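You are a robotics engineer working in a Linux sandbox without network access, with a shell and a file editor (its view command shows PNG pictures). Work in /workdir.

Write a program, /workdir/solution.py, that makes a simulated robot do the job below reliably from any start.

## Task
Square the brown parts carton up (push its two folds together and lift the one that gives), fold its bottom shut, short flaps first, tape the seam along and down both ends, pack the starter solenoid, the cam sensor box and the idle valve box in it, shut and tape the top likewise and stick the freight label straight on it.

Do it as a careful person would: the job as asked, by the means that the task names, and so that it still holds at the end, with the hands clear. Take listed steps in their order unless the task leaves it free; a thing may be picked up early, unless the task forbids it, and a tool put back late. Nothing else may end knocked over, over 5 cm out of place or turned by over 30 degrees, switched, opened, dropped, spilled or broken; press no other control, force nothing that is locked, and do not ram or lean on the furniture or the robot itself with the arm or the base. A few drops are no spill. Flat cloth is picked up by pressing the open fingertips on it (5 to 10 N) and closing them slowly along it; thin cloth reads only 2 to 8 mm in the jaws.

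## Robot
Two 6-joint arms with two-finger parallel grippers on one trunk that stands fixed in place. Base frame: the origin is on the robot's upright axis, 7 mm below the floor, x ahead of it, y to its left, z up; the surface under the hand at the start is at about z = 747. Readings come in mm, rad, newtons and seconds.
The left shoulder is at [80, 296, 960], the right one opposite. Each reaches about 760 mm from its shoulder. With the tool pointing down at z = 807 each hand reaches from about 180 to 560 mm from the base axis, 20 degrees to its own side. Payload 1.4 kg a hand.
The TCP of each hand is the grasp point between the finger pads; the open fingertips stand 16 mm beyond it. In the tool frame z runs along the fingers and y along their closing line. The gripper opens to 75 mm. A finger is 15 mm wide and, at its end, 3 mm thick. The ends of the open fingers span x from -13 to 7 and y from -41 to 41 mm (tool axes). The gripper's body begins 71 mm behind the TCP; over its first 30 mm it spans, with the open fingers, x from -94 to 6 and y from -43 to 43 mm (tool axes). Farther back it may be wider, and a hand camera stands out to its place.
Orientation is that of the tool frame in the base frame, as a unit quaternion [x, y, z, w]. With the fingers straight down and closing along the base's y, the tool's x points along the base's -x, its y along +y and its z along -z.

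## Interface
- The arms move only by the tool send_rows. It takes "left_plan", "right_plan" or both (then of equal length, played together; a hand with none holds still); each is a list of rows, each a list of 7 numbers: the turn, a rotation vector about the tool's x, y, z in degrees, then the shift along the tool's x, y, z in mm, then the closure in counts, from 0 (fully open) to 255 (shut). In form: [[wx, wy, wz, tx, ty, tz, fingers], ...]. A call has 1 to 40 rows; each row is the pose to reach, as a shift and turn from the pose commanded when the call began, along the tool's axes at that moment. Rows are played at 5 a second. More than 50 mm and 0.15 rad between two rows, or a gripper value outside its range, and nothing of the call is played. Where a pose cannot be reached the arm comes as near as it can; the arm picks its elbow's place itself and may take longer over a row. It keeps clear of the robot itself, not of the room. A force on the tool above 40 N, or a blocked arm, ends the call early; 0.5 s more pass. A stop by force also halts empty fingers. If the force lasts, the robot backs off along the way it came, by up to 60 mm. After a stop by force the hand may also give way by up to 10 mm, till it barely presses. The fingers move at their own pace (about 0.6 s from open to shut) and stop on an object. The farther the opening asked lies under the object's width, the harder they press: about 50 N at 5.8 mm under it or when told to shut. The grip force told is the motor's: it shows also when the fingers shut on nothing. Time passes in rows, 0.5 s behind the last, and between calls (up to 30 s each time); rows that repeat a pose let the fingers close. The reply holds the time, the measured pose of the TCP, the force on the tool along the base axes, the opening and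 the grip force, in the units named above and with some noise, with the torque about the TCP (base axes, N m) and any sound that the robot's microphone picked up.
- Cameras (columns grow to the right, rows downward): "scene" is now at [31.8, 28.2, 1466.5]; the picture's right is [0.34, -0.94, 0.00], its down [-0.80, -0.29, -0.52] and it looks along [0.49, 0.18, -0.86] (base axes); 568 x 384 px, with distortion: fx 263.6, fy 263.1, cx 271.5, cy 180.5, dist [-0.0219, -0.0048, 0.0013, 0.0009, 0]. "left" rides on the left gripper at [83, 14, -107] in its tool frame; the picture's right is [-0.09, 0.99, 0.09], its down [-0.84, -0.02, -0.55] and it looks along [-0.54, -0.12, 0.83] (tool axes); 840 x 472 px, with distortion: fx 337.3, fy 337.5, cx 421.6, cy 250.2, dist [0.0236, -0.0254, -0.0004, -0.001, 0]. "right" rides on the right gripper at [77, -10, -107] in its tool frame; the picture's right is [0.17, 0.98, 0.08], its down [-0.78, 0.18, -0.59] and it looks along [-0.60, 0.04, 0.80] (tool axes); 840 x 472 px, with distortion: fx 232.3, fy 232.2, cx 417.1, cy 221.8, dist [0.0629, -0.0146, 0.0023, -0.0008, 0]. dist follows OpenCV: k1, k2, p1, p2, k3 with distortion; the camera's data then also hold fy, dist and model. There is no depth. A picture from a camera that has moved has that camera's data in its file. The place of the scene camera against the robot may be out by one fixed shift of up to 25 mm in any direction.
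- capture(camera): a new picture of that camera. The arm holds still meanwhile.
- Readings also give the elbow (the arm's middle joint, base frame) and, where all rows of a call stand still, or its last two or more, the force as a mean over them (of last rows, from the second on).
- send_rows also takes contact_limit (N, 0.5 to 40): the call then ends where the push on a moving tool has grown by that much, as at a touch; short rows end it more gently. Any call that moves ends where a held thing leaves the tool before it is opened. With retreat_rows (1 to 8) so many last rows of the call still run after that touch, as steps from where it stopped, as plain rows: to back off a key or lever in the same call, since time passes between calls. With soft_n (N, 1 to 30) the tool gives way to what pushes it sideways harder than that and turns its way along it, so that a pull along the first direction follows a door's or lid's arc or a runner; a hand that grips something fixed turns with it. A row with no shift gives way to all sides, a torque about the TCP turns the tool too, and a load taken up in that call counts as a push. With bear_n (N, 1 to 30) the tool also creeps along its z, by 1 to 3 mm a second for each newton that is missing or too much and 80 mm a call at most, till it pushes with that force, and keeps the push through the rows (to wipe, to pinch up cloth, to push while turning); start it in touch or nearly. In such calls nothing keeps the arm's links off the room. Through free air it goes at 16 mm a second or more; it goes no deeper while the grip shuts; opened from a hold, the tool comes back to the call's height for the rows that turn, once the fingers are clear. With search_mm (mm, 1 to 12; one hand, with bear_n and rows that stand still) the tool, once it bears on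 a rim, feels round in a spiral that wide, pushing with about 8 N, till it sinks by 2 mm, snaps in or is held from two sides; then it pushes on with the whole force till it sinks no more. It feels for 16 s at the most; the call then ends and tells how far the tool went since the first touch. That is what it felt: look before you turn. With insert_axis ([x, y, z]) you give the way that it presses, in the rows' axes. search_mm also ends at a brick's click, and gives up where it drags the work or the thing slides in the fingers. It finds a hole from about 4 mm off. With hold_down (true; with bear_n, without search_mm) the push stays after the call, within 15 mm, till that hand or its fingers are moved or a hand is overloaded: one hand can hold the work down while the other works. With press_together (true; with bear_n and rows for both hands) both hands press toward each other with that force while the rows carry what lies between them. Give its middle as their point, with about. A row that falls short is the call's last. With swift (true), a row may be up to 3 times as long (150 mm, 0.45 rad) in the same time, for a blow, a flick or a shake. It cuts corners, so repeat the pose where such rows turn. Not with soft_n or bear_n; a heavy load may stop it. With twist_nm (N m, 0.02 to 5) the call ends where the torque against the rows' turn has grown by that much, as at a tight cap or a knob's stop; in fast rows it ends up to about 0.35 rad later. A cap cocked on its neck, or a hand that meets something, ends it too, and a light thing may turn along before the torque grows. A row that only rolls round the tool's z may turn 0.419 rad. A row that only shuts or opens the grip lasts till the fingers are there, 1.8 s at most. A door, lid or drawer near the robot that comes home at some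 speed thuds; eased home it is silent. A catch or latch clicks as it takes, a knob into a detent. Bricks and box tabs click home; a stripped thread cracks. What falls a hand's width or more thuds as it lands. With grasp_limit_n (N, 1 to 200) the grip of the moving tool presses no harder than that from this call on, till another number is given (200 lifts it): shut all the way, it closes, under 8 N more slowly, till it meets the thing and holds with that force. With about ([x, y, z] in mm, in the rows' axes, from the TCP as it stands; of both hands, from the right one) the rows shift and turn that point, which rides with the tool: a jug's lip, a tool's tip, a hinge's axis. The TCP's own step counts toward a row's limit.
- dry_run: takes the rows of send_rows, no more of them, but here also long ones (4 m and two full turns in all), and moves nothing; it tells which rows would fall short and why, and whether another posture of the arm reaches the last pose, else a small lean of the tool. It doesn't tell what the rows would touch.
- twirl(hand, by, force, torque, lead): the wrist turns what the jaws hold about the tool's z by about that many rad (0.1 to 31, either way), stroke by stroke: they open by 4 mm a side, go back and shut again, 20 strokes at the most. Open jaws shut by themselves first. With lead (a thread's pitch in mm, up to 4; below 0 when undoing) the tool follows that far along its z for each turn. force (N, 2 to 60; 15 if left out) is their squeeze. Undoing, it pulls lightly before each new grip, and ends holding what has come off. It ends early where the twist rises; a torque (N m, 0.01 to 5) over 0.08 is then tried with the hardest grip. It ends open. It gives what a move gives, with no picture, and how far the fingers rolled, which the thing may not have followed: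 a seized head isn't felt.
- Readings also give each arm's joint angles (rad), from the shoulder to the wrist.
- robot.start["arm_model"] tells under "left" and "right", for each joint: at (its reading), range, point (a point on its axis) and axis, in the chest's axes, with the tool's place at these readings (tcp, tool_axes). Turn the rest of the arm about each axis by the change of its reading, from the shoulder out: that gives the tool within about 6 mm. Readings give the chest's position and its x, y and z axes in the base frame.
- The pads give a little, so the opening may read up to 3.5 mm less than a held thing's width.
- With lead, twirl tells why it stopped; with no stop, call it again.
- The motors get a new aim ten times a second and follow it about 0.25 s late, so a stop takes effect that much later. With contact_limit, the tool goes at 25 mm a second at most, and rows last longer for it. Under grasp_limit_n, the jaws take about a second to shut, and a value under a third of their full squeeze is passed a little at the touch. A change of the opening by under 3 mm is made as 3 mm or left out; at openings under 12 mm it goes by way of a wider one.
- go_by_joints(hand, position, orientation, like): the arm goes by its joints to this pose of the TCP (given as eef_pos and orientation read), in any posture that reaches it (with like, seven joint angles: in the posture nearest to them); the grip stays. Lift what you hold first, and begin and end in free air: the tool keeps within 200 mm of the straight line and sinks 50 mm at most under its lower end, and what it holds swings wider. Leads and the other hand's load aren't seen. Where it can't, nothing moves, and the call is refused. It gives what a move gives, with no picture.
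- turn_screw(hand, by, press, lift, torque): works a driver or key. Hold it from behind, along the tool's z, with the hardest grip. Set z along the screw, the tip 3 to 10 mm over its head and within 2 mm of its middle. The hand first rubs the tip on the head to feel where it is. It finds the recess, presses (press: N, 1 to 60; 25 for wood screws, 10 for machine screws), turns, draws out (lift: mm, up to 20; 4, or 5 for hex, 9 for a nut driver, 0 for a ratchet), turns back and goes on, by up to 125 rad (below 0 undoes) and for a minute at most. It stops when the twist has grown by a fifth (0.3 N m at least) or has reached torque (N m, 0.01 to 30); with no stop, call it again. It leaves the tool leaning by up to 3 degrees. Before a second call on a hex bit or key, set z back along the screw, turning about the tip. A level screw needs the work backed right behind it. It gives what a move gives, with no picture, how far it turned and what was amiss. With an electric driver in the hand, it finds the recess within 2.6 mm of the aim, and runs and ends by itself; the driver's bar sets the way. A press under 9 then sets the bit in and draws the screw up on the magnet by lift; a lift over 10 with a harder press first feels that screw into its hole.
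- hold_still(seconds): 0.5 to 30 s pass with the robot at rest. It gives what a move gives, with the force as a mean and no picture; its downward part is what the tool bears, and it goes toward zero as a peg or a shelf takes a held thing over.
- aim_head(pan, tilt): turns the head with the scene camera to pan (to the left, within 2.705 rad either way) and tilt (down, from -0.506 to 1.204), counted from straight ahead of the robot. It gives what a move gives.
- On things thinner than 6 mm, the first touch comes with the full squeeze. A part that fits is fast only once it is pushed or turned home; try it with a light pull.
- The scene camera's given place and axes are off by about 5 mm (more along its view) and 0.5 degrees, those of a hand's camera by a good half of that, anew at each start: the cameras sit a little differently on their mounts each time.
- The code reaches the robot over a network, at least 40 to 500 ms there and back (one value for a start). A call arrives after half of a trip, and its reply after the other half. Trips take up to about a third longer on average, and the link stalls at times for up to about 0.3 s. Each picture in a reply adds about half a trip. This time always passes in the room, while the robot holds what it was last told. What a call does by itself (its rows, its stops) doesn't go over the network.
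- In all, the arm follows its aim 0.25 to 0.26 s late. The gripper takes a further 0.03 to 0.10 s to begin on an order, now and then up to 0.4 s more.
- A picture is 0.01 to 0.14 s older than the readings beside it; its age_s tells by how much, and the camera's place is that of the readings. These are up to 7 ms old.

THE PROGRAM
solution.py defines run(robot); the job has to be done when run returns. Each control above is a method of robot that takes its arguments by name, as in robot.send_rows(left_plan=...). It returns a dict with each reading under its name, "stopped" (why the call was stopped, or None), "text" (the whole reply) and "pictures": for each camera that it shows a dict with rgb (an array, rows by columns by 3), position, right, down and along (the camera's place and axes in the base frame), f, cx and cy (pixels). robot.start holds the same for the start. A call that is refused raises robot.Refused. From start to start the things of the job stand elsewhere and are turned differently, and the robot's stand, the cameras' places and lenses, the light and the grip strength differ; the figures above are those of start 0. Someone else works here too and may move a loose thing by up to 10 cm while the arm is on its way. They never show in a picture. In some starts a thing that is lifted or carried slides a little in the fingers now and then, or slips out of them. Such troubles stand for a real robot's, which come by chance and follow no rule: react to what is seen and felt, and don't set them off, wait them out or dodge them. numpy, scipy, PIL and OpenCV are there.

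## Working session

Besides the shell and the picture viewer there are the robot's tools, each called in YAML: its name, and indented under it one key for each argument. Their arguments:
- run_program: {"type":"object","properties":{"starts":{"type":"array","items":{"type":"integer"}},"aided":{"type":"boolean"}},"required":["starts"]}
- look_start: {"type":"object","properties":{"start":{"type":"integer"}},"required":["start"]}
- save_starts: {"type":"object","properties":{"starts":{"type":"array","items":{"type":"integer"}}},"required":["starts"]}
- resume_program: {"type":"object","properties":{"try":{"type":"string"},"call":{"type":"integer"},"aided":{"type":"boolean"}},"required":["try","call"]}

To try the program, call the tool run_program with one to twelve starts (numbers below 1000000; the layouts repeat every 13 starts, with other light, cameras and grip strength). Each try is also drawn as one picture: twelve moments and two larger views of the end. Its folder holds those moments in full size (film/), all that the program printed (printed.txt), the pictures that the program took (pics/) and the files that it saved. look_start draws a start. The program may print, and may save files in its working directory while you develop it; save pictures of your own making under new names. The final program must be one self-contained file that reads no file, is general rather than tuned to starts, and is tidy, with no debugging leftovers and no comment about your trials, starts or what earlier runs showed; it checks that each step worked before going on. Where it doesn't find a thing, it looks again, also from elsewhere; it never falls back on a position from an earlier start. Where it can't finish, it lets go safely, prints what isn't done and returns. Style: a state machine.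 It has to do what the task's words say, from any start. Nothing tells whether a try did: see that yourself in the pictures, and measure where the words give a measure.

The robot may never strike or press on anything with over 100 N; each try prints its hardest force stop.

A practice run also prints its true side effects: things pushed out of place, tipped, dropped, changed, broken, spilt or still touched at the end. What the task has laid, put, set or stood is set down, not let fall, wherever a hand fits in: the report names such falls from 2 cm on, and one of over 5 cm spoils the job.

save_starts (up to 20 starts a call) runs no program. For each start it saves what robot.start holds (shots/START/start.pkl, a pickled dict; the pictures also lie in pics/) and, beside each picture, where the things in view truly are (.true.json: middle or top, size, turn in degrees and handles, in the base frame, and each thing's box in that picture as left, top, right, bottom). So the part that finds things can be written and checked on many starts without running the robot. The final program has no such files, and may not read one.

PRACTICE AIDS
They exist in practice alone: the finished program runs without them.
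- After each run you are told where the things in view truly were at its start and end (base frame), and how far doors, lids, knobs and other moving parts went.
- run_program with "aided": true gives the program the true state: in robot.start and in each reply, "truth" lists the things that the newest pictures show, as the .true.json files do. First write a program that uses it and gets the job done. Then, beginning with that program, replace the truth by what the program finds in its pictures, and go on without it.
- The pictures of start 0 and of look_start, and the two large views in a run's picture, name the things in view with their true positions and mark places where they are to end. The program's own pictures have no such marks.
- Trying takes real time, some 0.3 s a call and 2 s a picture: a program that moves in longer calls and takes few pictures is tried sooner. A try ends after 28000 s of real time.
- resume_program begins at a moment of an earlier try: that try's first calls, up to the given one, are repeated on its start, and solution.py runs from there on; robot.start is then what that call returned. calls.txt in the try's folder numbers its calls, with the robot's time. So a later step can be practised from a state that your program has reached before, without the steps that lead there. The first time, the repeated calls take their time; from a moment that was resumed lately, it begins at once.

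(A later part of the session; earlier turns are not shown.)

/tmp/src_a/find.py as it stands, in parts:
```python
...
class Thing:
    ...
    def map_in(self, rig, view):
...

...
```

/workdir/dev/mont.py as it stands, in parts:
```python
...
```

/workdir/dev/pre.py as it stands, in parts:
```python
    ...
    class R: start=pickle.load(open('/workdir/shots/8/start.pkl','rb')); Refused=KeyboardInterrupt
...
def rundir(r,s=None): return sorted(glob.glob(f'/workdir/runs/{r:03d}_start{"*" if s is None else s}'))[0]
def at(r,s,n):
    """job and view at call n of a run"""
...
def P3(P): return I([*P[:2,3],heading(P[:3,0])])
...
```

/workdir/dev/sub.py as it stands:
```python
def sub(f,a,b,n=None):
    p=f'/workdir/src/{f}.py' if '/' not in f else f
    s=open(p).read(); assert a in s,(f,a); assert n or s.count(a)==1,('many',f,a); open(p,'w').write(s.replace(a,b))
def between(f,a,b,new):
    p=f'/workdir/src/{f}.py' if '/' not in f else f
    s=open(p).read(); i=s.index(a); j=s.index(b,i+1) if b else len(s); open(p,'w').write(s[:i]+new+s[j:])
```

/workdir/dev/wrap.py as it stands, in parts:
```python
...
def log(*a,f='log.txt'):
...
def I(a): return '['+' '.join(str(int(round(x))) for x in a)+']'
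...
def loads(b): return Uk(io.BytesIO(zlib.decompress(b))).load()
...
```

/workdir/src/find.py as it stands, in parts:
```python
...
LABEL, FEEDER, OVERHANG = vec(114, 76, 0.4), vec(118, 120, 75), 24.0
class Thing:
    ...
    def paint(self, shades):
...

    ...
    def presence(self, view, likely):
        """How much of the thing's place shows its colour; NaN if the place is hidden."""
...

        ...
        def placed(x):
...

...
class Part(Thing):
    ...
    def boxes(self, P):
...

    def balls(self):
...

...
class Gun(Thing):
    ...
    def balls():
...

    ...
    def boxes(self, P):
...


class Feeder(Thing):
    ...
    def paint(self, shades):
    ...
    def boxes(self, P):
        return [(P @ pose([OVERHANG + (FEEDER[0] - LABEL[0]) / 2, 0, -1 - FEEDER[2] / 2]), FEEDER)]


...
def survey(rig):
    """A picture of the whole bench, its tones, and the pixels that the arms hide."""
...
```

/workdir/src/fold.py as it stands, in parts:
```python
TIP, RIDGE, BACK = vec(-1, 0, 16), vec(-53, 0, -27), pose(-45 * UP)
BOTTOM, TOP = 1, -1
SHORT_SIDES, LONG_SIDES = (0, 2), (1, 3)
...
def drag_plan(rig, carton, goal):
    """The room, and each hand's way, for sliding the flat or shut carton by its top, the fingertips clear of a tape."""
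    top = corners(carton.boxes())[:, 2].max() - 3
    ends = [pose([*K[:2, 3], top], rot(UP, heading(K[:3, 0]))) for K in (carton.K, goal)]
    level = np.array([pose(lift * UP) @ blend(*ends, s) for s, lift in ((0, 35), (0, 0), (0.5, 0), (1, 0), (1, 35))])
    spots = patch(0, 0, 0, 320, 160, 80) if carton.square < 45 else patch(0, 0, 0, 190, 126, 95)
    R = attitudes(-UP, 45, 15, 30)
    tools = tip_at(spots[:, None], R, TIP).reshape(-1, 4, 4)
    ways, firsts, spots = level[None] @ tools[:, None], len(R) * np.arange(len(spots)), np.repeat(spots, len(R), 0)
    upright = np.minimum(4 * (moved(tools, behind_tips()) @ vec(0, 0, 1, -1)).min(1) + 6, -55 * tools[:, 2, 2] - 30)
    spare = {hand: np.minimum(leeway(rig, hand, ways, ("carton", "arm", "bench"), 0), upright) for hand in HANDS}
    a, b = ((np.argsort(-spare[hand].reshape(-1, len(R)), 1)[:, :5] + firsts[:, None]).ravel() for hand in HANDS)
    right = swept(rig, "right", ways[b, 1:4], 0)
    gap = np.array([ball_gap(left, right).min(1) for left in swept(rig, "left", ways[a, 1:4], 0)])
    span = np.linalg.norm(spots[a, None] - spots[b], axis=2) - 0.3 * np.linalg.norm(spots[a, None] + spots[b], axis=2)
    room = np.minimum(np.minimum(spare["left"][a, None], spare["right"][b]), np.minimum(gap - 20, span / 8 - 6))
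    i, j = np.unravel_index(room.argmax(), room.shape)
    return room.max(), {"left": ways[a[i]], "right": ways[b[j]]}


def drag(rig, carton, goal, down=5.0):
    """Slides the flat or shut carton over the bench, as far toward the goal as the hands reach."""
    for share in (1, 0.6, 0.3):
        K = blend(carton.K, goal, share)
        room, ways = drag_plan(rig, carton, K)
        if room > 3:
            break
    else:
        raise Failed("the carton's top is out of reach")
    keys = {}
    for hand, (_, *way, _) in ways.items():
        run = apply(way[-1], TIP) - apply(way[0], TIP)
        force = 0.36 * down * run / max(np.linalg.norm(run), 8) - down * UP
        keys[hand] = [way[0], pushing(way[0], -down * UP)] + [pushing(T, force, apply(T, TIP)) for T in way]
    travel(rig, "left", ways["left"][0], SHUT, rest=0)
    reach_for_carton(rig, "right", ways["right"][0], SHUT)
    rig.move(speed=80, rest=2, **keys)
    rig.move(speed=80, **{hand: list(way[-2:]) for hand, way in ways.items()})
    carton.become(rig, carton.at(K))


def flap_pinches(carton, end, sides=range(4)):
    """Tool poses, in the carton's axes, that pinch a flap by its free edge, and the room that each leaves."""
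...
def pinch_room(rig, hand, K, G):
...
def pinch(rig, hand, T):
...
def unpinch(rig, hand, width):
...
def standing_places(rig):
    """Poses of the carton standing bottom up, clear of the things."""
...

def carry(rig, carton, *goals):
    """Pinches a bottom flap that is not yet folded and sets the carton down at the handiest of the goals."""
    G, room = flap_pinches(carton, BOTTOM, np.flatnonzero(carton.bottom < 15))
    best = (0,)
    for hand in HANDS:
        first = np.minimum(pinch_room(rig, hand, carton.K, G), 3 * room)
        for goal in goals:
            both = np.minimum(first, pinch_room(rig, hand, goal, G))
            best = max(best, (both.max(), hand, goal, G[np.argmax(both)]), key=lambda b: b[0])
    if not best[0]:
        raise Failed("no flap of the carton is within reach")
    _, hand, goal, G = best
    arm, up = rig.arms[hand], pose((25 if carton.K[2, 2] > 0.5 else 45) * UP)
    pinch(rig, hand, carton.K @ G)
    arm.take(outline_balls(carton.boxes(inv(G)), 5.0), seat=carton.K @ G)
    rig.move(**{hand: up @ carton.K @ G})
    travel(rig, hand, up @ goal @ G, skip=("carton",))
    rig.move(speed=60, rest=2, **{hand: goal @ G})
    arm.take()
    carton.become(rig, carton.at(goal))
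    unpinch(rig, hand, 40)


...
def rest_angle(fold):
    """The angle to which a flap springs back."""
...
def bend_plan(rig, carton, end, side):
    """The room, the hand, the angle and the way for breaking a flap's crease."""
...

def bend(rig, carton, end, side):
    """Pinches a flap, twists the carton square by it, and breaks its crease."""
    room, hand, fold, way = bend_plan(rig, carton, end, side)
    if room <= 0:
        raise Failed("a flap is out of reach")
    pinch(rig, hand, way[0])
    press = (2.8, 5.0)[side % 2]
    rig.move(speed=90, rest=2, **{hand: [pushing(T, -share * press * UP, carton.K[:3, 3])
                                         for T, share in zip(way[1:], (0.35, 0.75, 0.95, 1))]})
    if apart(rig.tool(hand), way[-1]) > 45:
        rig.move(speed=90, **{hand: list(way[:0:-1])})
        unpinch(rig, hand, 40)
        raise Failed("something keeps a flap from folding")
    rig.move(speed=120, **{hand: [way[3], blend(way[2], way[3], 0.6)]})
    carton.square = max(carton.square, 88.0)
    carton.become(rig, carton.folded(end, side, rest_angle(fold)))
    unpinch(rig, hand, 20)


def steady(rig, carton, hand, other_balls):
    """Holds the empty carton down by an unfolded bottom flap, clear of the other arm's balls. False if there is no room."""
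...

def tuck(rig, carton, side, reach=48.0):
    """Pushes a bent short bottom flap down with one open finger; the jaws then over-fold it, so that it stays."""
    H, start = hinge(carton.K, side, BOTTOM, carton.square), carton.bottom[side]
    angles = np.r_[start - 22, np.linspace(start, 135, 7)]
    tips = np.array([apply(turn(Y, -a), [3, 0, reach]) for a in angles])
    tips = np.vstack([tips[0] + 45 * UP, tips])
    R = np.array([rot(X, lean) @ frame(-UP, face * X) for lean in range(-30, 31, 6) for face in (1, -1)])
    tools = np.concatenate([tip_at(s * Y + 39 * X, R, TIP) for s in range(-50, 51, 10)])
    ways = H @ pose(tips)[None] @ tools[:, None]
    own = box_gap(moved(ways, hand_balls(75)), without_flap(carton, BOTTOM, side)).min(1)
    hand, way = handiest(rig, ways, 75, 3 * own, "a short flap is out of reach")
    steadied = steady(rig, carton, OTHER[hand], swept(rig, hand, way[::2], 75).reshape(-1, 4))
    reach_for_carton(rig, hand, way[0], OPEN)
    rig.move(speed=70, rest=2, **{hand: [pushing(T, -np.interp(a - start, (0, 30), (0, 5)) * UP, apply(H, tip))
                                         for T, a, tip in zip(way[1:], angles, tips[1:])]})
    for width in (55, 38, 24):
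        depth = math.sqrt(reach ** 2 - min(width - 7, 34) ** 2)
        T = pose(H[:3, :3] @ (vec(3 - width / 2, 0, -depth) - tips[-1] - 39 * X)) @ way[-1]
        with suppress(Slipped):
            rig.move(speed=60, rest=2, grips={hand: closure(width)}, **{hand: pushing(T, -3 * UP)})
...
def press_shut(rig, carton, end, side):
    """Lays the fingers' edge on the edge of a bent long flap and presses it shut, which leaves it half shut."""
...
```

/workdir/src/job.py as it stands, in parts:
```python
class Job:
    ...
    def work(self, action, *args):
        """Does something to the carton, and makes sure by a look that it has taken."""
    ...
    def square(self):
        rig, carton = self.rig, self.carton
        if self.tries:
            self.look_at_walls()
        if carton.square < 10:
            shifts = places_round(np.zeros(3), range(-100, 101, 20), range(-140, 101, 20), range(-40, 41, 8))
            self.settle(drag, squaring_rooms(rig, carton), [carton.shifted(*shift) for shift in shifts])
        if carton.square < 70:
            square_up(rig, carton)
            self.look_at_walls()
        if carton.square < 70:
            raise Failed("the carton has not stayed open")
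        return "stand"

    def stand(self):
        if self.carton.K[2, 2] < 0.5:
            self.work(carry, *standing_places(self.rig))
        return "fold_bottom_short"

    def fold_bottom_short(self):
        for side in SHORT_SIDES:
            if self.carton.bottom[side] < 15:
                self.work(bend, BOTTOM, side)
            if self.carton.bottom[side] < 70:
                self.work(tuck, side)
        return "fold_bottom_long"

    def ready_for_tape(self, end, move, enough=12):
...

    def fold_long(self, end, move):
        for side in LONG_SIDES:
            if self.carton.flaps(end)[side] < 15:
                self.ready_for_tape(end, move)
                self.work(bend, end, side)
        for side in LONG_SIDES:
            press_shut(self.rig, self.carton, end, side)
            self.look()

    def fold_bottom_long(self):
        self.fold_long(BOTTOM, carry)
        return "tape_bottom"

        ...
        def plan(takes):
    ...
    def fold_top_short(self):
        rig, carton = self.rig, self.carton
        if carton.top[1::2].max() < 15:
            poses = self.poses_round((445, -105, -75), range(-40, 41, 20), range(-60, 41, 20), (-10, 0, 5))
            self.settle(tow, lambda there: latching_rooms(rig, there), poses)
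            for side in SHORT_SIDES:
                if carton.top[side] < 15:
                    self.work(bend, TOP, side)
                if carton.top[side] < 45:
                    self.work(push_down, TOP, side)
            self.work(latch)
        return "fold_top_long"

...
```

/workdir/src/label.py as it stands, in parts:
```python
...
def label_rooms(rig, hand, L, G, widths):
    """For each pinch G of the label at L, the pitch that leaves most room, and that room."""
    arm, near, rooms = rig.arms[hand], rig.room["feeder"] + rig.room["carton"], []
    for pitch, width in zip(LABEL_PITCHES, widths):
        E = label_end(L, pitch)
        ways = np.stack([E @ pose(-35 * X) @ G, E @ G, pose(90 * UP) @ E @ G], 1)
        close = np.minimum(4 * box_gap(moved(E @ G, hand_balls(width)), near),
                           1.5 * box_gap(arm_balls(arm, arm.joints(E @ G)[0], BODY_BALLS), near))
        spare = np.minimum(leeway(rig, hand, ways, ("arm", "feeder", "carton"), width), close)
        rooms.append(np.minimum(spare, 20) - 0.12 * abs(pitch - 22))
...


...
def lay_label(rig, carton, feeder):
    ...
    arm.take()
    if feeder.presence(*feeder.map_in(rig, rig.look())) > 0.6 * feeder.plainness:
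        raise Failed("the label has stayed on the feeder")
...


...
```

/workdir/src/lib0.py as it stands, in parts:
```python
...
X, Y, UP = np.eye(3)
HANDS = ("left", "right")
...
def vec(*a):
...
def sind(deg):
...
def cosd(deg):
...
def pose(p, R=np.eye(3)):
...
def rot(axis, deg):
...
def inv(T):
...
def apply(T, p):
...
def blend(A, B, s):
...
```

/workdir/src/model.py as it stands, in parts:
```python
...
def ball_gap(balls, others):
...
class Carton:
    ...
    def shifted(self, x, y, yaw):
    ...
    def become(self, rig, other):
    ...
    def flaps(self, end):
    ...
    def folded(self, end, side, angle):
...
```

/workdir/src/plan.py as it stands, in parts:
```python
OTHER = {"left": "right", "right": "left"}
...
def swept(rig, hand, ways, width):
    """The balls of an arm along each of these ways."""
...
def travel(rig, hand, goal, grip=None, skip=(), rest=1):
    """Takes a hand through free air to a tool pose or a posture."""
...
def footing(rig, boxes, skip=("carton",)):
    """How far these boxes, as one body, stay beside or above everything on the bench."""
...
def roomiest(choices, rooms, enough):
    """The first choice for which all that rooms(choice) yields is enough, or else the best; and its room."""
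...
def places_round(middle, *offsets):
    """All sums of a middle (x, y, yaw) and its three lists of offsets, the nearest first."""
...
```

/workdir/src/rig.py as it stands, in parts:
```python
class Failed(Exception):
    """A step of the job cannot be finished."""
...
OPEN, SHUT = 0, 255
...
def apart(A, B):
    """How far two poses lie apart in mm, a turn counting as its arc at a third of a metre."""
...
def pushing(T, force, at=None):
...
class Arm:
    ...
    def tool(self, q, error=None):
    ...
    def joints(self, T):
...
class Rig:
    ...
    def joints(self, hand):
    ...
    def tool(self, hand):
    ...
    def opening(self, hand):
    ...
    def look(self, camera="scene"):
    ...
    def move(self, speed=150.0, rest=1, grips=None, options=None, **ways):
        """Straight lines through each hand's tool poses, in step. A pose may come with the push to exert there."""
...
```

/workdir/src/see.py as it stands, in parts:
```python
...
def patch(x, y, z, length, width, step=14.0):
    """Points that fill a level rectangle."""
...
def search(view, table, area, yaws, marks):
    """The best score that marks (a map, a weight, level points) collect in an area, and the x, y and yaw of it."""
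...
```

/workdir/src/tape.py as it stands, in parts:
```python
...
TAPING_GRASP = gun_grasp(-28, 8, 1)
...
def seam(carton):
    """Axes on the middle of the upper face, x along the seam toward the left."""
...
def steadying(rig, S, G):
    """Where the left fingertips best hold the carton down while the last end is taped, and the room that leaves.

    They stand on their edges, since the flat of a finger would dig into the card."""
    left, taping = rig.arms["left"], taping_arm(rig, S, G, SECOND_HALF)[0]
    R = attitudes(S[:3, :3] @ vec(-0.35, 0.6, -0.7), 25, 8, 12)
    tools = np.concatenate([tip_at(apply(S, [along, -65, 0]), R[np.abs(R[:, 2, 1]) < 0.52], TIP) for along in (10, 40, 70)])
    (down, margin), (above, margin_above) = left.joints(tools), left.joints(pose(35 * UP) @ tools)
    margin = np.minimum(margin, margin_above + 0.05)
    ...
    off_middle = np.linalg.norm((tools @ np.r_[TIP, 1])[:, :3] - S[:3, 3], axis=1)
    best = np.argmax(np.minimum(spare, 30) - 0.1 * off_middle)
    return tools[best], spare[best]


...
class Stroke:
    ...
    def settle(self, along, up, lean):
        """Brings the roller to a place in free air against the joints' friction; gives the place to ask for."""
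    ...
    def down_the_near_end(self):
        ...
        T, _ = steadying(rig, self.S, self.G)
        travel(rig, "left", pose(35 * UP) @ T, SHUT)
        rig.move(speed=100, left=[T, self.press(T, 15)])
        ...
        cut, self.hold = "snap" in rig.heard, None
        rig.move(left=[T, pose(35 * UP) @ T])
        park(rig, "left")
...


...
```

resume_program:
  try: "085_start60"
  call: 223

```text
start 60: the program ran to its end; ended at 600 s after 51 calls; force stops 0; side effects: wj carton front bottom is still touched; wj tape gun is still touched; picture: runs/089_start60/film.png
truly, at the start (base frame, mm): brown parts carton middle [378.0, -123.0, 734.0], turned -96.0 degrees; starter solenoid middle [320.0, 281.0, 756.0], turned 68.0 degrees; brown parts carton inside top [334.0, -118.0, 816.0], turned -96.0 degrees; cam sensor box middle [309.0, 148.0, 752.0], turned 46.0 degrees; idle valve box middle [412.0, 137.0, 757.0], turned 110.0 degrees; freight label middle [549.0, 137.0, 808.0], turned -69.0 degrees; brown parts carton left wall middle [382.0, -88.0, 741.0], turned to 2.0 degrees (shut 90.0, open 0.0); brown parts carton front bottom flap middle [287.0, -113.0, 734.0], turned to 0.0 degrees (shut 90.0, open 0.0); brown parts carton left bottom flap middle [295.0, -79.0, 741.0], turned to 0.0 degrees (shut 90.0, open 0.0); brown parts carton back wall middle [362.0, -282.0, 744.0], turned to 178.0 degrees (shut 90.0, open 0.0); brown parts carton front top flap middle [469.0, -132.0, 734.0], turned to 0.0 degrees (shut 90.0, open 0.0); brown parts carton left top flap middle [469.0, -97.0, 741.0], turned to 0.0 degrees (shut 90.0, open 0.0); brown parts carton back bottom flap middle [271.0, -272.0, 744.0], turned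 to 0.0 degrees (shut 90.0, open 0.0); brown parts carton back top flap middle [453.0, -291.0, 744.0], turned to 0.0 degrees (shut 90.0, open 0.0); label feeder middle [574.0, 146.0, 770.0], turned -69.0 degrees; red tape gun middle [470.0, -464.0, 761.0], turned -20.0 degrees
truly, at the end (base frame, mm): brown parts carton middle [515.0, -7.0, 880.0], turned 133.0 degrees; starter solenoid middle [320.0, 281.0, 756.0], turned 68.0 degrees; brown parts carton inside top [451.0, -57.0, 925.0], turned 133.0 degrees; cam sensor box middle [309.0, 148.0, 752.0], turned 46.0 degrees; idle valve box middle [411.0, 141.0, 757.0], turned 109.0 degrees; freight label middle [548.0, 139.0, 808.0], turned -71.0 degrees; brown parts carton front bottom flap middle [480.0, -29.0, 930.0], turned to 90.3 degrees (shut 90.0, open 0.0); red tape gun middle [270.0, 33.0, 1113.0], turned -31.0 degrees; brown parts carton left bottom flap middle [500.0, -109.0, 938.0], turned to 90.0 degrees (shut 90.0, open 0.0); brown parts carton back bottom flap middle [415.0, -79.0, 930.0], turned to 90.1 degrees (shut 90.0, open 0.0); brown parts carton left wall middle [531.0, -145.0, 899.0], turned to 87.6 degrees (shut 90.0, open 0.0); brown parts carton right bottom flap middle [396.0, 0.0, 914.0], turned to 90.0 degrees (shut 90.0, open 0.0); brown parts carton back wall middle [391.0, -113.0, 880.0], turned to 92.4 degrees (shut 90.0, open 0.0); brown parts carton right wall middle [375.0, 25.0, 862.0], turned to 87.6 degrees (shut 90.0, open 0.0); brown parts carton back top flap middle [401.0, -124.0, 790.0], turned to 1.3 degrees (shut 90.0, open 0.0); label feeder middle [573.0, 147.0, 770.0], turned -70.0 degrees
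truly, parts that move: brown parts carton left wall turns from 90 (shut) to 0 (open) degrees: 2 at the start, 2 to 87.6 on the way, 87.6 at the end; brown parts carton front bottom flap turns from 90 (shut) to 0 (open) degrees: 0 at the start, 0 to 90.3 on the way, 90.3 at the end; brown parts carton left bottom flap turns from 90 (shut) to 0 (open) degrees: 0 at the start, 0 to 90 on the way, 90 at the end; brown parts carton back wall turns from 90 (shut) to 0 (open) degrees: 178 at the start, 92.4 to 178 on the way, 92.4 at the end; brown parts carton front top flap turns from 90 (shut) to 0 (open) degrees: 0 at the start, 0 to 0 on the way, 0 at the end; brown parts carton left top flap turns from 90 (shut) to 0 (open) degrees: 0 at the start, 0 to 0 on the way, 0 at the end; brown parts carton back bottom flap turns from 90 (shut) to 0 (open) degrees: 0 at the start, 0 to 90.3 on the way, 90.1 at the end; brown parts carton back top flap turns from 90 (shut) to 0 (open) degrees: 0 at the start, 0 to 1.9 on the way, 1.3 at the end
freed 0.0 [1 0 -9]
23.54171453178992 [[  0.8  -0.4  -0.5  48.5]
 [ -0.   -0.8   0.6 -74.4]
 [ -0.6  -0.4  -0.7   9.9]
 [  0.    0.    0.    1. ]]
[(0.0, 4, 37), (0.0, 4, 37), (0.0, 4, 36), (0.0, 1, 36), (0.0, 1, 37), (0.0, -4, 37)]
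[(0.0, 1, 30), (0.0, 1, 31), (0.0, 1, 31), (0.0, -3, 32), (0.0, -3, 31), (0.0, -9, 31)]
```

```bash
cd /workdir; cat > /tmp/e.py <<'E'
exec(open('/workdir/dev/sub.py').read())
sub('tape','left.joints(pose(35 * UP) @ tools)','left.joints(tools @ BACK)')
sub('tape','travel(rig, "left", pose(35 * UP) @ T, SHUT)','travel(rig, "left", T @ BACK, SHUT)')
sub('tape','rig.move(left=[T, pose(35 * UP) @ T])','rig.move(left=[T, T @ BACK])')
sub('tape','np.minimum(spare, 30) - 0.1 * off_middle','np.minimum(spare, 28) - 0.1 * off_middle')
sub('find','''-1 - FEEDER[2] / 2]), FEEDER)]''','''-1 - FEEDER[2] / 2]), FEEDER), (P, LABEL)]''')
sub('label','rig.room["feeder"] + rig.room["carton"]','rig.room["feeder"][:1] + rig.room["carton"]')
sub('label','''    if feeder.presence(*feeder.map_in(rig, rig.look())) > 0.6 * feeder.plainness:''','''    view, shades, arms = survey(rig)
    if feeder.presence(view, np.where(arms, np.nan, feeder.paint(shades))) > 0.6 * feeder.plainness:''')
between('job','    def fold_long(self, end, move):','    def fold_bottom_long','''    def fold_long(self, end, move):
        for side in sorted(LONG_SIDES, key=lambda side: -self.carton.flaps(end)[side]):
            if self.carton.flaps(end).min() < 15:
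                self.ready_for_tape(end, move)
            if self.carton.flaps(end)[side] < 15:
                self.work(bend, end, side)
            press_shut(self.rig, self.carton, end, side)
            self.look()

''')
sub('job','''    def fold_bottom_short(self):
        for side in SHORT_SIDES:
            if self.carton.bottom[side] < 15:
                self.work(bend, BOTTOM, side)
''','''    def bend_short(self, end, side):
        """After a trouble, one long flap or the other is held out of the short one's way."""
        if self.carton.flaps(end)[side] < 15:
            self.work(bend, end, side, LONG_SIDES[self.tries % 2] if self.tries else None)

    def fold_bottom_short(self):
        for side in SHORT_SIDES:
            self.bend_short(BOTTOM, side)
''')
sub('job','''                if carton.top[side] < 15:
                    self.work(bend, TOP, side)
''','''                self.bend_short(TOP, side)
''')
between('fold','def bend(rig','def tuck(','''def steady(rig, carton, end, sides, hand, other_balls, spread=0.0):
    """Holds the carton down by one of these unfolded flaps and draws that outward by `spread`, clear of the other
    arm's balls. False if there is no room."""
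    G, room = flap_pinches(carton, end, sides)
    room = np.minimum(pinch_room(rig, hand, carton.K, G), np.minimum(3 * room, 25))
    G, room = carton.K @ G[room > 0], room[room > 0]
    room = np.minimum(room, [ball_gap(balls, other_balls) - 20 for balls in swept(rig, hand, G, 40)])
    if room.max(initial=0) < 3:
        return False
    T = G[np.argmax(room - 0.03 * np.linalg.norm((G - carton.K)[:, :2, 3], axis=1))]
    outward = T[:3, 1] * np.sign(T[:3, 1] @ (T - carton.K)[:3, 3])
    pinch(rig, hand, T)
    rig.move(speed=80, rest=0, **{hand: pushing(pose(spread * outward) @ T, -6 * UP)})
    return True


def bend(rig, carton, end, side, neighbour=None):
    """Pinches a flap, twists the carton square by it, and breaks its crease. A neighbour is held out of its way."""
    room, hand, fold, way = bend_plan(rig, carton, end, side)
    if room <= 0:
        raise Failed("a flap is out of reach")
    helped = neighbour and steady(rig, carton, end, [neighbour], OTHER[hand], swept(rig, hand, way, 40).reshape(-1, 4), 9)
    pinch(rig, hand, way[0])
    press = (2.8, 5.0)[side % 2]
    rig.move(speed=90, rest=2, **{hand: [pushing(T, -share * press * UP, carton.K[:3, 3])
                                         for T, share in zip(way[1:], (0.35, 0.75, 0.95, 1))]})
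    jammed = apart(rig.tool(hand), way[-1]) > 45 or rig.opening(hand) > 15
    rig.move(speed=120, **{hand: list(way[:1:-1]) if jammed else [way[3], blend(way[2], way[3], 0.6)]})
    carton.square = max(carton.square, 88.0)
    carton.become(rig, carton.folded(end, side, 18 if jammed else rest_angle(fold)))
    unpinch(rig, hand, 20)
    if helped:
        unpinch(rig, OTHER[hand], 40)
    if jammed:
        raise Failed("something keeps a flap from folding")


''')
E
python3 /tmp/e.py; tail -15 runs/085_start54/log.txt | cut -c1-220; grep -n 'bend\|seen\|!!' runs/085_start60/log.txt | tail -12 | cut -c1-220;  grep -n 'bend\|seen\|!!' runs/085_start58/log.txt | tail -12 | cut -c1-220
```

```text
64  seen 0 [370 -210 -118] d [0 0 -1] 2 [0 0 0 0] [93] | W=2  |[417 -136 748] y-117 t0
64 square_up
78  seen 0 [331 -306 -109] d [-78 -169 9] 88 [0 0 0 0] [89 15 17 30 18 89] | W=89  |[344 -301 748] y-109 t0
== 78 stand 0 179 s cpu 22
78 carry [440 -110 90] [440 -110 105]
!! 78 no flap of the carton is within reach @ carry<stand<step<run
== 78 stand 1 179 s cpu 22
79  seen 0 [331 -306 -109] d [0 0 0] 88 [0 0 0 0] [87 87] | W=89  |[344 -301 748] y-109 t0
79 carry [440 -110 90] [440 -110 105]
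!! 79 no flap of the carton is within reach @ carry<stand<step<run
== 79 stand 2 179 s cpu 23
80  seen 0 [331 -306 -109] d [0 0 0] 88 [0 0 0 0] [89 89] | W=89  |[344 -301 748] y-109 t0
80 carry [440 -110 90] [440 -110 105]
!! 80 no flap of the carton is within reach @ carry<stand<step<run
END 80 stand 179 s cpu 23
90:326  seen 1 [458 -37 -70] d [-13 46 2] 90 [0 0 0 0] [29 83] | W=88  |[523 -1 785] y-71 t90
91:!! 326 the carton looks as it did before @ fold_top_short<step<run<<module>
93:327  seen 0 [459 -37 -70] d [1 0 -1] 90 [0 0 0 0] [79 77] | W=88  |[523 -1 785] y-71 t90
94:327 bend -1 0
95:337  seen 1 [450 -2 -70] d [-9 35 1] 90 [0 0 0 0] [31 79] | W=88  |[514 34 785] y-71 t90
96:!! 337 the carton looks as it did before @ fold_top_short<step<run<<module>
98:338  seen 1 [450 -2 -69] d [0 0 0] 90 [0 0 0 0] [78 85] | W=88  |[514 34 785] y-71 t90
101:348  seen 0 [459 -121 -73] d [-6 4 2] 90 [0 0 0 0] [84] |  |[527 -92 785] y-75 t90
102:348 bend -1 0
103:358  seen 0 [448 -87 -71] d [-11 34 1] 90 [-1 0 0 0] [86 83] |  |[514 -54 785] y-73 t90
105:364  seen 1 [432 -46 -70] d [-15 41 1] 90 [-1 0 0 0] [28 85] | W=88  |[499 -12 785] y-72 t90
106:!! 364 the carton looks as it did before @ fold_top_short<step<run<<module>
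85:321 bend -1 2
86:331  seen 0 [488 -134 -71] d [1 0 0] 90 [62 0 26 0] [92 93] |  |[583 -107 796] y-73 t90
88:337  seen 0 [488 -134 -72] d [0 1 0] 90 [62 0 62 0] [92 92] |  |[583 -107 796] y-73 t90
90:352  seen 0 [485 -135 -70] d [-3 -1 1] 90 [86 0 86 26] [97 78] |  |[579 -106 796] y-72 t90
94:362  seen 0 [539 -50 -28] d [-1 -5 0] 90 [86 0 86 27] [83] |  |[587 24 797] y-29 t90
96:362 bend -1 1
97:!! 370 something keeps a flap from folding @ bend<fold_long<fold_top_long<step
99:374  seen 0 [548 -52 -27] d [9 -2 1] 90 [86 0 86 24] [92 92] |  |[596 21 797] y-28 t90
101:374 bend -1 1
102:!! 378 the fingers missed a flap @ pinch<bend<fold_long<fold_top_long
104:382  seen 0 [568 -66 -22] d [21 -14 5] 90 [86 0 86 21] [98 98] |  |[611 11 796] y-22 t90
107:!! 386 the fingers missed a flap @ pinch<tow<settle<ready_for_tape
```

```bash
cd /workdir; cat > /tmp/e.py <<'E'
exec(open('/workdir/dev/sub.py').read())
sub('fold','''    steadied = steady(rig, carton, OTHER[hand], swept(rig, hand, way[::2], 75).reshape(-1, 4))''','''    steadied = steady(rig, carton, BOTTOM, np.flatnonzero(carton.bottom < 15), OTHER[hand], swept(rig, hand, way[::2], 75))''')
sub('fold','swept(rig, hand, way, 40).reshape(-1, 4), 9)','swept(rig, hand, way, 40), 9)')
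sub('fold','ball_gap(balls, other_balls) - 20','ball_gap(balls, other_balls.reshape(-1, 4)) - 20')
between('fold','def carry(rig','    arm, up = rig.arms','''def carry_plan(rig, carton, goals):
    """The room, the hand, the handiest of the goals and the pinch on an unfolded bottom flap that gets the carton there."""
    G, room = flap_pinches(carton, BOTTOM, np.flatnonzero(carton.bottom < 15))
    plans = []
    for hand in HANDS:
        first = np.minimum(pinch_room(rig, hand, carton.K, G), 3 * room)
        for goal in goals:
            both = np.minimum(first, pinch_room(rig, hand, goal, G))
            plans.append((both.max(), hand, goal, G[np.argmax(both)]))
    return max(plans, key=lambda plan: plan[0])


def halfway_place(rig, carton, goals):
    """A pose in which the lying carton can be set down to be gripped anew for one of the goals."""
    def rooms(K):
        yield footing(rig, carton.boxes(K))
        yield carry_plan(rig, carton, [K])[0]
        yield carry_plan(rig, carton.at(K), goals)[0]

    places = places_round(vec(430, -160, -95), (-40, 0, 40), (-80, 0, 80), (-25, 0, 25))
    return roomiest([carton.placed(*place) for place in places], rooms, 8)[0]


def carry(rig, carton, *goals):
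    """Lifts the carton by a flap and sets it down at one of the goals."""
    room, hand, goal, G = carry_plan(rig, carton, goals)
    if room <= 0:
        raise Failed("no flap of the carton is within reach")
''')
sub('job','''        if self.carton.K[2, 2] < 0.5:
            self.work(carry, *standing_places(self.rig))
''','''        rig, carton = self.rig, self.carton
        if carton.K[2, 2] < 0.5:
            goals = standing_places(rig)
            if carry_plan(rig, carton, goals)[0] <= 0:
                self.work(carry, halfway_place(rig, carton, goals))
            self.work(carry, *goals)
''')
E
python3 /tmp/e.py; cat > /tmp/t.py <<'E'
exec(open('/workdir/dev/pre.py').read())
job,rig,view=at(85,54,79)
c=job.carton; g=standing_places(rig); print(carry_plan(rig,c,g)[:2],carry_plan(rig,c,[c.K])[:2]); t=time.time()
K=halfway_place(rig,c,g); print(P3(K),carry_plan(rig,c,[K])[:2],carry_plan(rig,c.at(K),g)[:2],time.time()-t)
E
python3 /tmp/t.py; cat dev/dry.py
```

```text
(np.float64(-0.8139186471602056), 'right') (np.float64(-0.03764477199097449), 'right')
[470 -240 -120] (np.float64(-0.46804122569661377), 'left') (np.float64(25.877033835396457), 'right') 7.19481897354126
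"""dry run on an ideal robot"""
WRAP=1
exec(open('/workdir/dev/pre.py').read())
class Fake:
    class Refused(Exception): pass
    def __init__(s,rig):
        s.rig=rig; s.start={}; s.o={h:75 for h in HANDS}; s.rows=0; s.g={h:0 for h in HANDS}
        for h,a in rig.arms.items(): a.command=fk(h,PARK[h]); a.lead=np.zeros(6); a.grip=0
        s.T={h:a.command for h,a in rig.arms.items()}; rig.reading=s.rep()
    def rep(s,**k):
        r=dict(stopped=None,text='heard: rip, snap',clock=s.rows/5); T={h:fk(h,ik(h,s.T[h])[0]-s.rig.arms[h].lead) for h in HANDS}
        for h in HANDS: r.update({h+'_eef_pos':T[h][:3,3],h+'_orientation':Rot.from_matrix(T[h][:3,:3]).as_quat(),h+'_ft_force':[0,0,0],h+'_opening':s.o[h]})
        return r
    def send_rows(s,**k):
        B={}; rig=s.rig; who=caller(5)
        for h in HANDS:
            T0=s.T[h]; Q=[]
            for r in k.get(h+'_plan',[]):
                T=T0@small_pose(np.r_[r[3:6],r[:3]]); D=inv(s.T[h])@T
                assert np.linalg.norm(D[:3,3])<50 and np.linalg.norm(rotvec(D[:3,:3]))<.15,'row too long'
                s.T[h]=T; Q.append(ik(h,T)[0])
                if r[6]!=s.g[h]:
                    s.g[h]=r[6]; s.o[h]=max(75*(1-r[6]/255),2.6 if '<pinch' in who else 21.8 if 'lift_gun' in who else min(JOB.parts,key=lambda p:np.linalg.norm((p.P-T)[:3,3])).size[1]-2 if 'fetch' in who else 0)
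            a=rig.arms[h]; B[h]=arm_balls(a,np.array(Q or [ik(h,T0)[0]])-a.lead,np.vstack([hand_balls(s.o[h]),a.held]))
            if Q:
                for n,b in rig.room.items():
                    g=box_gap(B[h],b).min()
                    if g<1 and n not in ('carton','bench') and not (n=='gun' and '_gun' in who) and not ('fetch' in who or 'let_go' in who): log('## near',n,h,round(g),who)
        g=ball_gap(B['left'],B['right']).min()
        if g<20: log('## arms',round(g),who)
        s.rows+=3+len(k.get('left_plan') or k['right_plan']); return s.rep()
class SPY: n=0; truth={}
def _relook(rig,c,*o): park(rig); c.become(rig,c); return 0
def _reach(rig,hand,T,grip): travel(rig,hand,T,grip,rest=0)
_pres=Thing.presence
for s in map(int,sys.argv[1:]):
    os.makedirs(f'/tmp/dry{s}',exist_ok=True); os.chdir(f'/tmp/dry{s}'); os.system('rm -f *'); Thing.presence=_pres
    JOB=world(s); SPY=JOB.rig.robot=Spy(Fake(JOB.rig)); JOB.TRIES=1
    relook=_relook; reach_for_carton=_reach; Thing.confirm=lambda *a:None; grasp_seen=lambda r,t,G:G; Thing.presence=lambda *a:0; Thing.map_in=lambda *a:(); Rig.look=lambda *a:None; Job.find=lambda *a:None; checkpoint=lambda *a:None
    label_seen=lambda r,c,p:p; seam_gapes=lambda *a:False; upper_brightness=lambda r,c:c.K[2,2]
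    try: JOB.run()
    except Exception: print(traceback.format_exc()[-600:])
    print(s,JOB.state,SPY.n,SPY.r.rows/5,'s'); sys.stdout.flush(); os.system("grep -E '^##|^!!' log.txt | head -8")
```

```bash
cd /workdir; cat > /tmp/e.py <<'E'
exec(open('/workdir/dev/sub.py').read())
sub('fold','''the pinch on an unfolded bottom flap that gets the carton there."""
    G, room = flap_pinches(carton, BOTTOM, np.flatnonzero(carton.bottom < 15))
''','''the pinch on an unfolded flap that gets the carton there."""
    ends = (BOTTOM,) if goals[0][2, 2] > 0.5 else (BOTTOM, TOP)
    G, room = map(np.concatenate, zip(*(flap_pinches(carton, end, np.flatnonzero(carton.flaps(end) < 15)) for end in ends)))
''')
E
python3 /tmp/e.py; python3 /tmp/t.py; sed -i 's/Thing.map_in=lambda \*a:();/Feeder.paint=lambda *a:0; _sv=survey; survey=lambda r:(0,0,0);/; s/Thing.presence=_pres/Thing.presence=_pres; Feeder.paint=_fp; survey=_survey; Rig.look=_lk/; s/^_pres=Thing.presence/_pres=Thing.presence; _fp=Feeder.paint; _survey=survey; _lk=Rig.look/' dev/dry.py
```

```text
(np.float64(-0.8139186471602056), 'right') (np.float64(-0.03764477199097449), 'right')
[470 -240 -120] (np.float64(-0.46804122569661377), 'left') (np.float64(25.877033835396457), 'right') 10.477932691574097
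```

```bash
cd /workdir; cat > /tmp/t.py <<'E'
exec(open('/workdir/dev/pre.py').read())
import re
rng=np.random.default_rng(1)
job,rig,view=at(85,54,79)
c=job.carton; g=standing_places(rig); print([round(carry_plan(rig,c.at(c.K@pose(s*UP)),g)[0]) for s in (-120,-80,-40,40)])
for s in (55,57,58,60):
    n=int(re.search(r'== (\d+) stand',open(rundir(85,s)+'/log.txt').read())[1]); job=loads(open(rundir(85,s)+f'/ck_{n:03d}.pkl','rb').read())['job']; rig=job.rig; c=job.carton; g=standing_places(rig)
    out=[]
    for a in range(0,360,45):
        d=c.at(c.shifted(90*cosd(a),90*sind(a),0))
        if footing(rig,d.boxes())<0: continue
        r=carry_plan(rig,d,g)[0]; out.append((a,round(r))+(() if r>0 else ([round(carry_plan(rig,d.at(d.K@pose(z*UP)),g)[0]) for z in (-80,-40,40,80)],round(carry_plan(rig,d,[d.K])[0]))))
    print(s,P3(c.K),out)
E
python3 /tmp/t.py
```

```text
[-5, 1, 9, -1]
55 [474 -64 -101] [(135, 8), (180, -2, [22, 19, -1, 0], -1), (225, 24), (270, 8)]
57 [439 -95 -99] [(0, 7), (180, -2, [22, 2, 0, 0], -1), (225, -1, [7, 18, 0, -1], 0), (270, 9), (315, 1)]
58 [467 -123 -100] [(0, 13), (45, 10), (135, 9), (180, -3, [18, 26, -1, -1], 0), (225, 13), (270, 1), (315, 3)]
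60 [428 -146 -110] [(0, 12), (45, 28), (90, 31), (135, 0, [33, 24, -2, -1], 0), (180, -5, [31, 9, -2, -5], 0), (225, -1, [16, 26, -2, -1], 0), (270, 21), (315, 6)]
```

```bash
cd /workdir; cat > /tmp/e.py <<'E'
exec(open('/workdir/dev/sub.py').read())
sub('fold','''the pinch on an unfolded flap that gets the carton there."""
    ends = (BOTTOM,) if goals[0][2, 2] > 0.5 else (BOTTOM, TOP)
    G, room = map(np.concatenate, zip(*(flap_pinches(carton, end, np.flatnonzero(carton.flaps(end) < 15)) for end in ends)))
''','''the pinch on an unfolded bottom flap that gets the carton there."""
    G, room = flap_pinches(carton, BOTTOM, np.flatnonzero(carton.bottom < 15))
''')
between('fold','def halfway_place','def carry(rig','')
sub('fold','''    spots = patch(0, 0, 0, 320, 160, 80) if carton.square < 45 else patch(0, 0, 0, 190, 126, 95)
''','''    width = 126 if abs(carton.K[2, 2]) > 0.5 else 60
    spots = patch(0, 0, 0, 320, 160, 80) if carton.square < 45 else patch(0, 0, 0, 190, width, 95)
''')
sub('fold','for sliding the flat or shut carton by its top','for sliding the carton by its upper face')
sub('fold','Slides the flat or shut carton over the bench,','Slides the carton over the bench,')
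sub('job','''            goals = standing_places(rig)
            if carry_plan(rig, carton, goals)[0] <= 0:
                self.work(carry, halfway_place(rig, carton, goals))
''','''            goals, clear = standing_places(rig), min(footing(rig, carton.boxes()) - 5, 0)
            self.settle(drag, lambda there: (footing(rig, there.boxes()) - clear, carry_plan(rig, there, goals)[0]),
                        [carton.K @ pose(along * UP) for along in (-40, 40, -70, 70, -100)], 0)
''')
E
python3 /tmp/e.py; cat > /tmp/t.py <<'E'
exec(open('/workdir/dev/pre.py').read())
job,rig,view=at(85,54,79)
c=job.carton
for s in (-40,-70): print(drag_plan(rig,c,c.K@pose(s*UP))[0])
E
python3 /tmp/t.py; (timeout 500 python3 dev/dry.py 0 5 | tail -12) & (timeout 500 python3 dev/dry.py 2 10 | tail -12); wait
```

```text
17.63139720814413
8.890872965260115
The carton is packed, taped and labelled.
0 done 341 975.6 s
## near feeder left -2 send_rows<f<travel<park<square_up
The carton is packed, taped and labelled.
5 done 340 976.6 s
## arms 15 send_rows<f<down_the_near_end<tape<tape
## arms 15 send_rows<f<down_the_near_end<tape<tape
## arms 13 send_rows<f<down_the_near_end<tape<tape
## arms 14 send_rows<f<down_the_near_end<tape<tape
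## arms 18 send_rows<f<down_the_near_end<tape<tape
## arms 18 send_rows<f<down_the_near_end<tape<tape
The carton is packed, taped and labelled.
2 done 341 983.0 s
The carton is packed, taped and labelled.
10 done 340 977.0 s
```

```bash
cd /workdir; cat > /tmp/e.py <<'E'
exec(open('/workdir/dev/sub.py').read())
sub('tape','They stand on their edges, since the flat of a finger would dig into the card.','They stand on their edges where they can, since the flat of a finger digs into the card.')
sub('tape','R[np.abs(R[:, 2, 1]) < 0.52], TIP)','R, TIP)')
sub('tape','25, 8, 12)','25, 8, 15)')
sub('tape','np.minimum(spare, 28) - 0.1 * off_middle','np.minimum(spare, 26) - 0.1 * off_middle - 12 * np.abs(tools[:, 2, 1])')
E
python3 /tmp/e.py; cat > /tmp/t.py <<'E'
exec(open('/workdir/dev/pre.py').read())
job,rig,view=at(85,60,204)
S0=seam(job.carton)
for dz in (0,-80):
 for x,y,yaw in ((480,-105,144),(440,-145,136),(440,-145,152),(520,-145,140),(520,-65,148),(440,-65,144)):
    S=pose([x,y,S0[2,3]+dz],rot(UP,yaw)); t=time.time(); T,r=steadying(rig,S,TAPING_GRASP); L=inv(S)@T
    print(dz,x,y,yaw,round(r),I(apply(L,TIP)),L[:3,2].round(1),round(L[2,1],2),round(time.time()-t,2))
E
python3 /tmp/t.py
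```

```text
0 480 -105 144 27 [10 -65 0] [-0.5  0.7 -0.5] -0.7 0.37
0 440 -145 136 23 [70 -65 0] [-0.4  0.8 -0.5] -0.75 0.13
0 440 -145 152 26 [10 -65 0] [-0.4  0.6 -0.7] -0.01 0.32
0 520 -145 140 22 [70 -65 0] [-0.5  0.7 -0.5] -0.8 0.07
0 520 -65 148 28 [70 -65 0] [-0.4  0.8 -0.5] -0.76 0.13
0 440 -65 144 27 [10 -65 0] [-0.4  0.8 -0.5] -0.76 0.18
-80 480 -105 144 28 [70 -65 0] [-0.1  0.5 -0.8] 0.12 0.16
-80 440 -145 136 26 [40 -65 0] [-0.4  0.8 -0.5] -0.75 0.16
-80 440 -145 152 29 [10 -65 0] [-0.1  0.5 -0.8] -0.01 0.31
-80 520 -145 140 25 [70 -65 0] [-0.5  0.7 -0.5] -0.8 0.1
-80 520 -65 148 23 [70 -65 0] [-0.1  0.5 -0.8] 0.12 0.17
-80 440 -65 144 27 [40 -65 0] [-0.1  0.5 -0.8] -0.02 0.29
```

```bash
cd /workdir; sed -i 's/np.minimum(spare, 26) - 0.1 \* off_middle - 12/np.minimum(spare, 23) - 0.1 * off_middle - 14/' src/tape.py; ./mk TRIES=3 UNTIL=done
```

```text
(no output)
```

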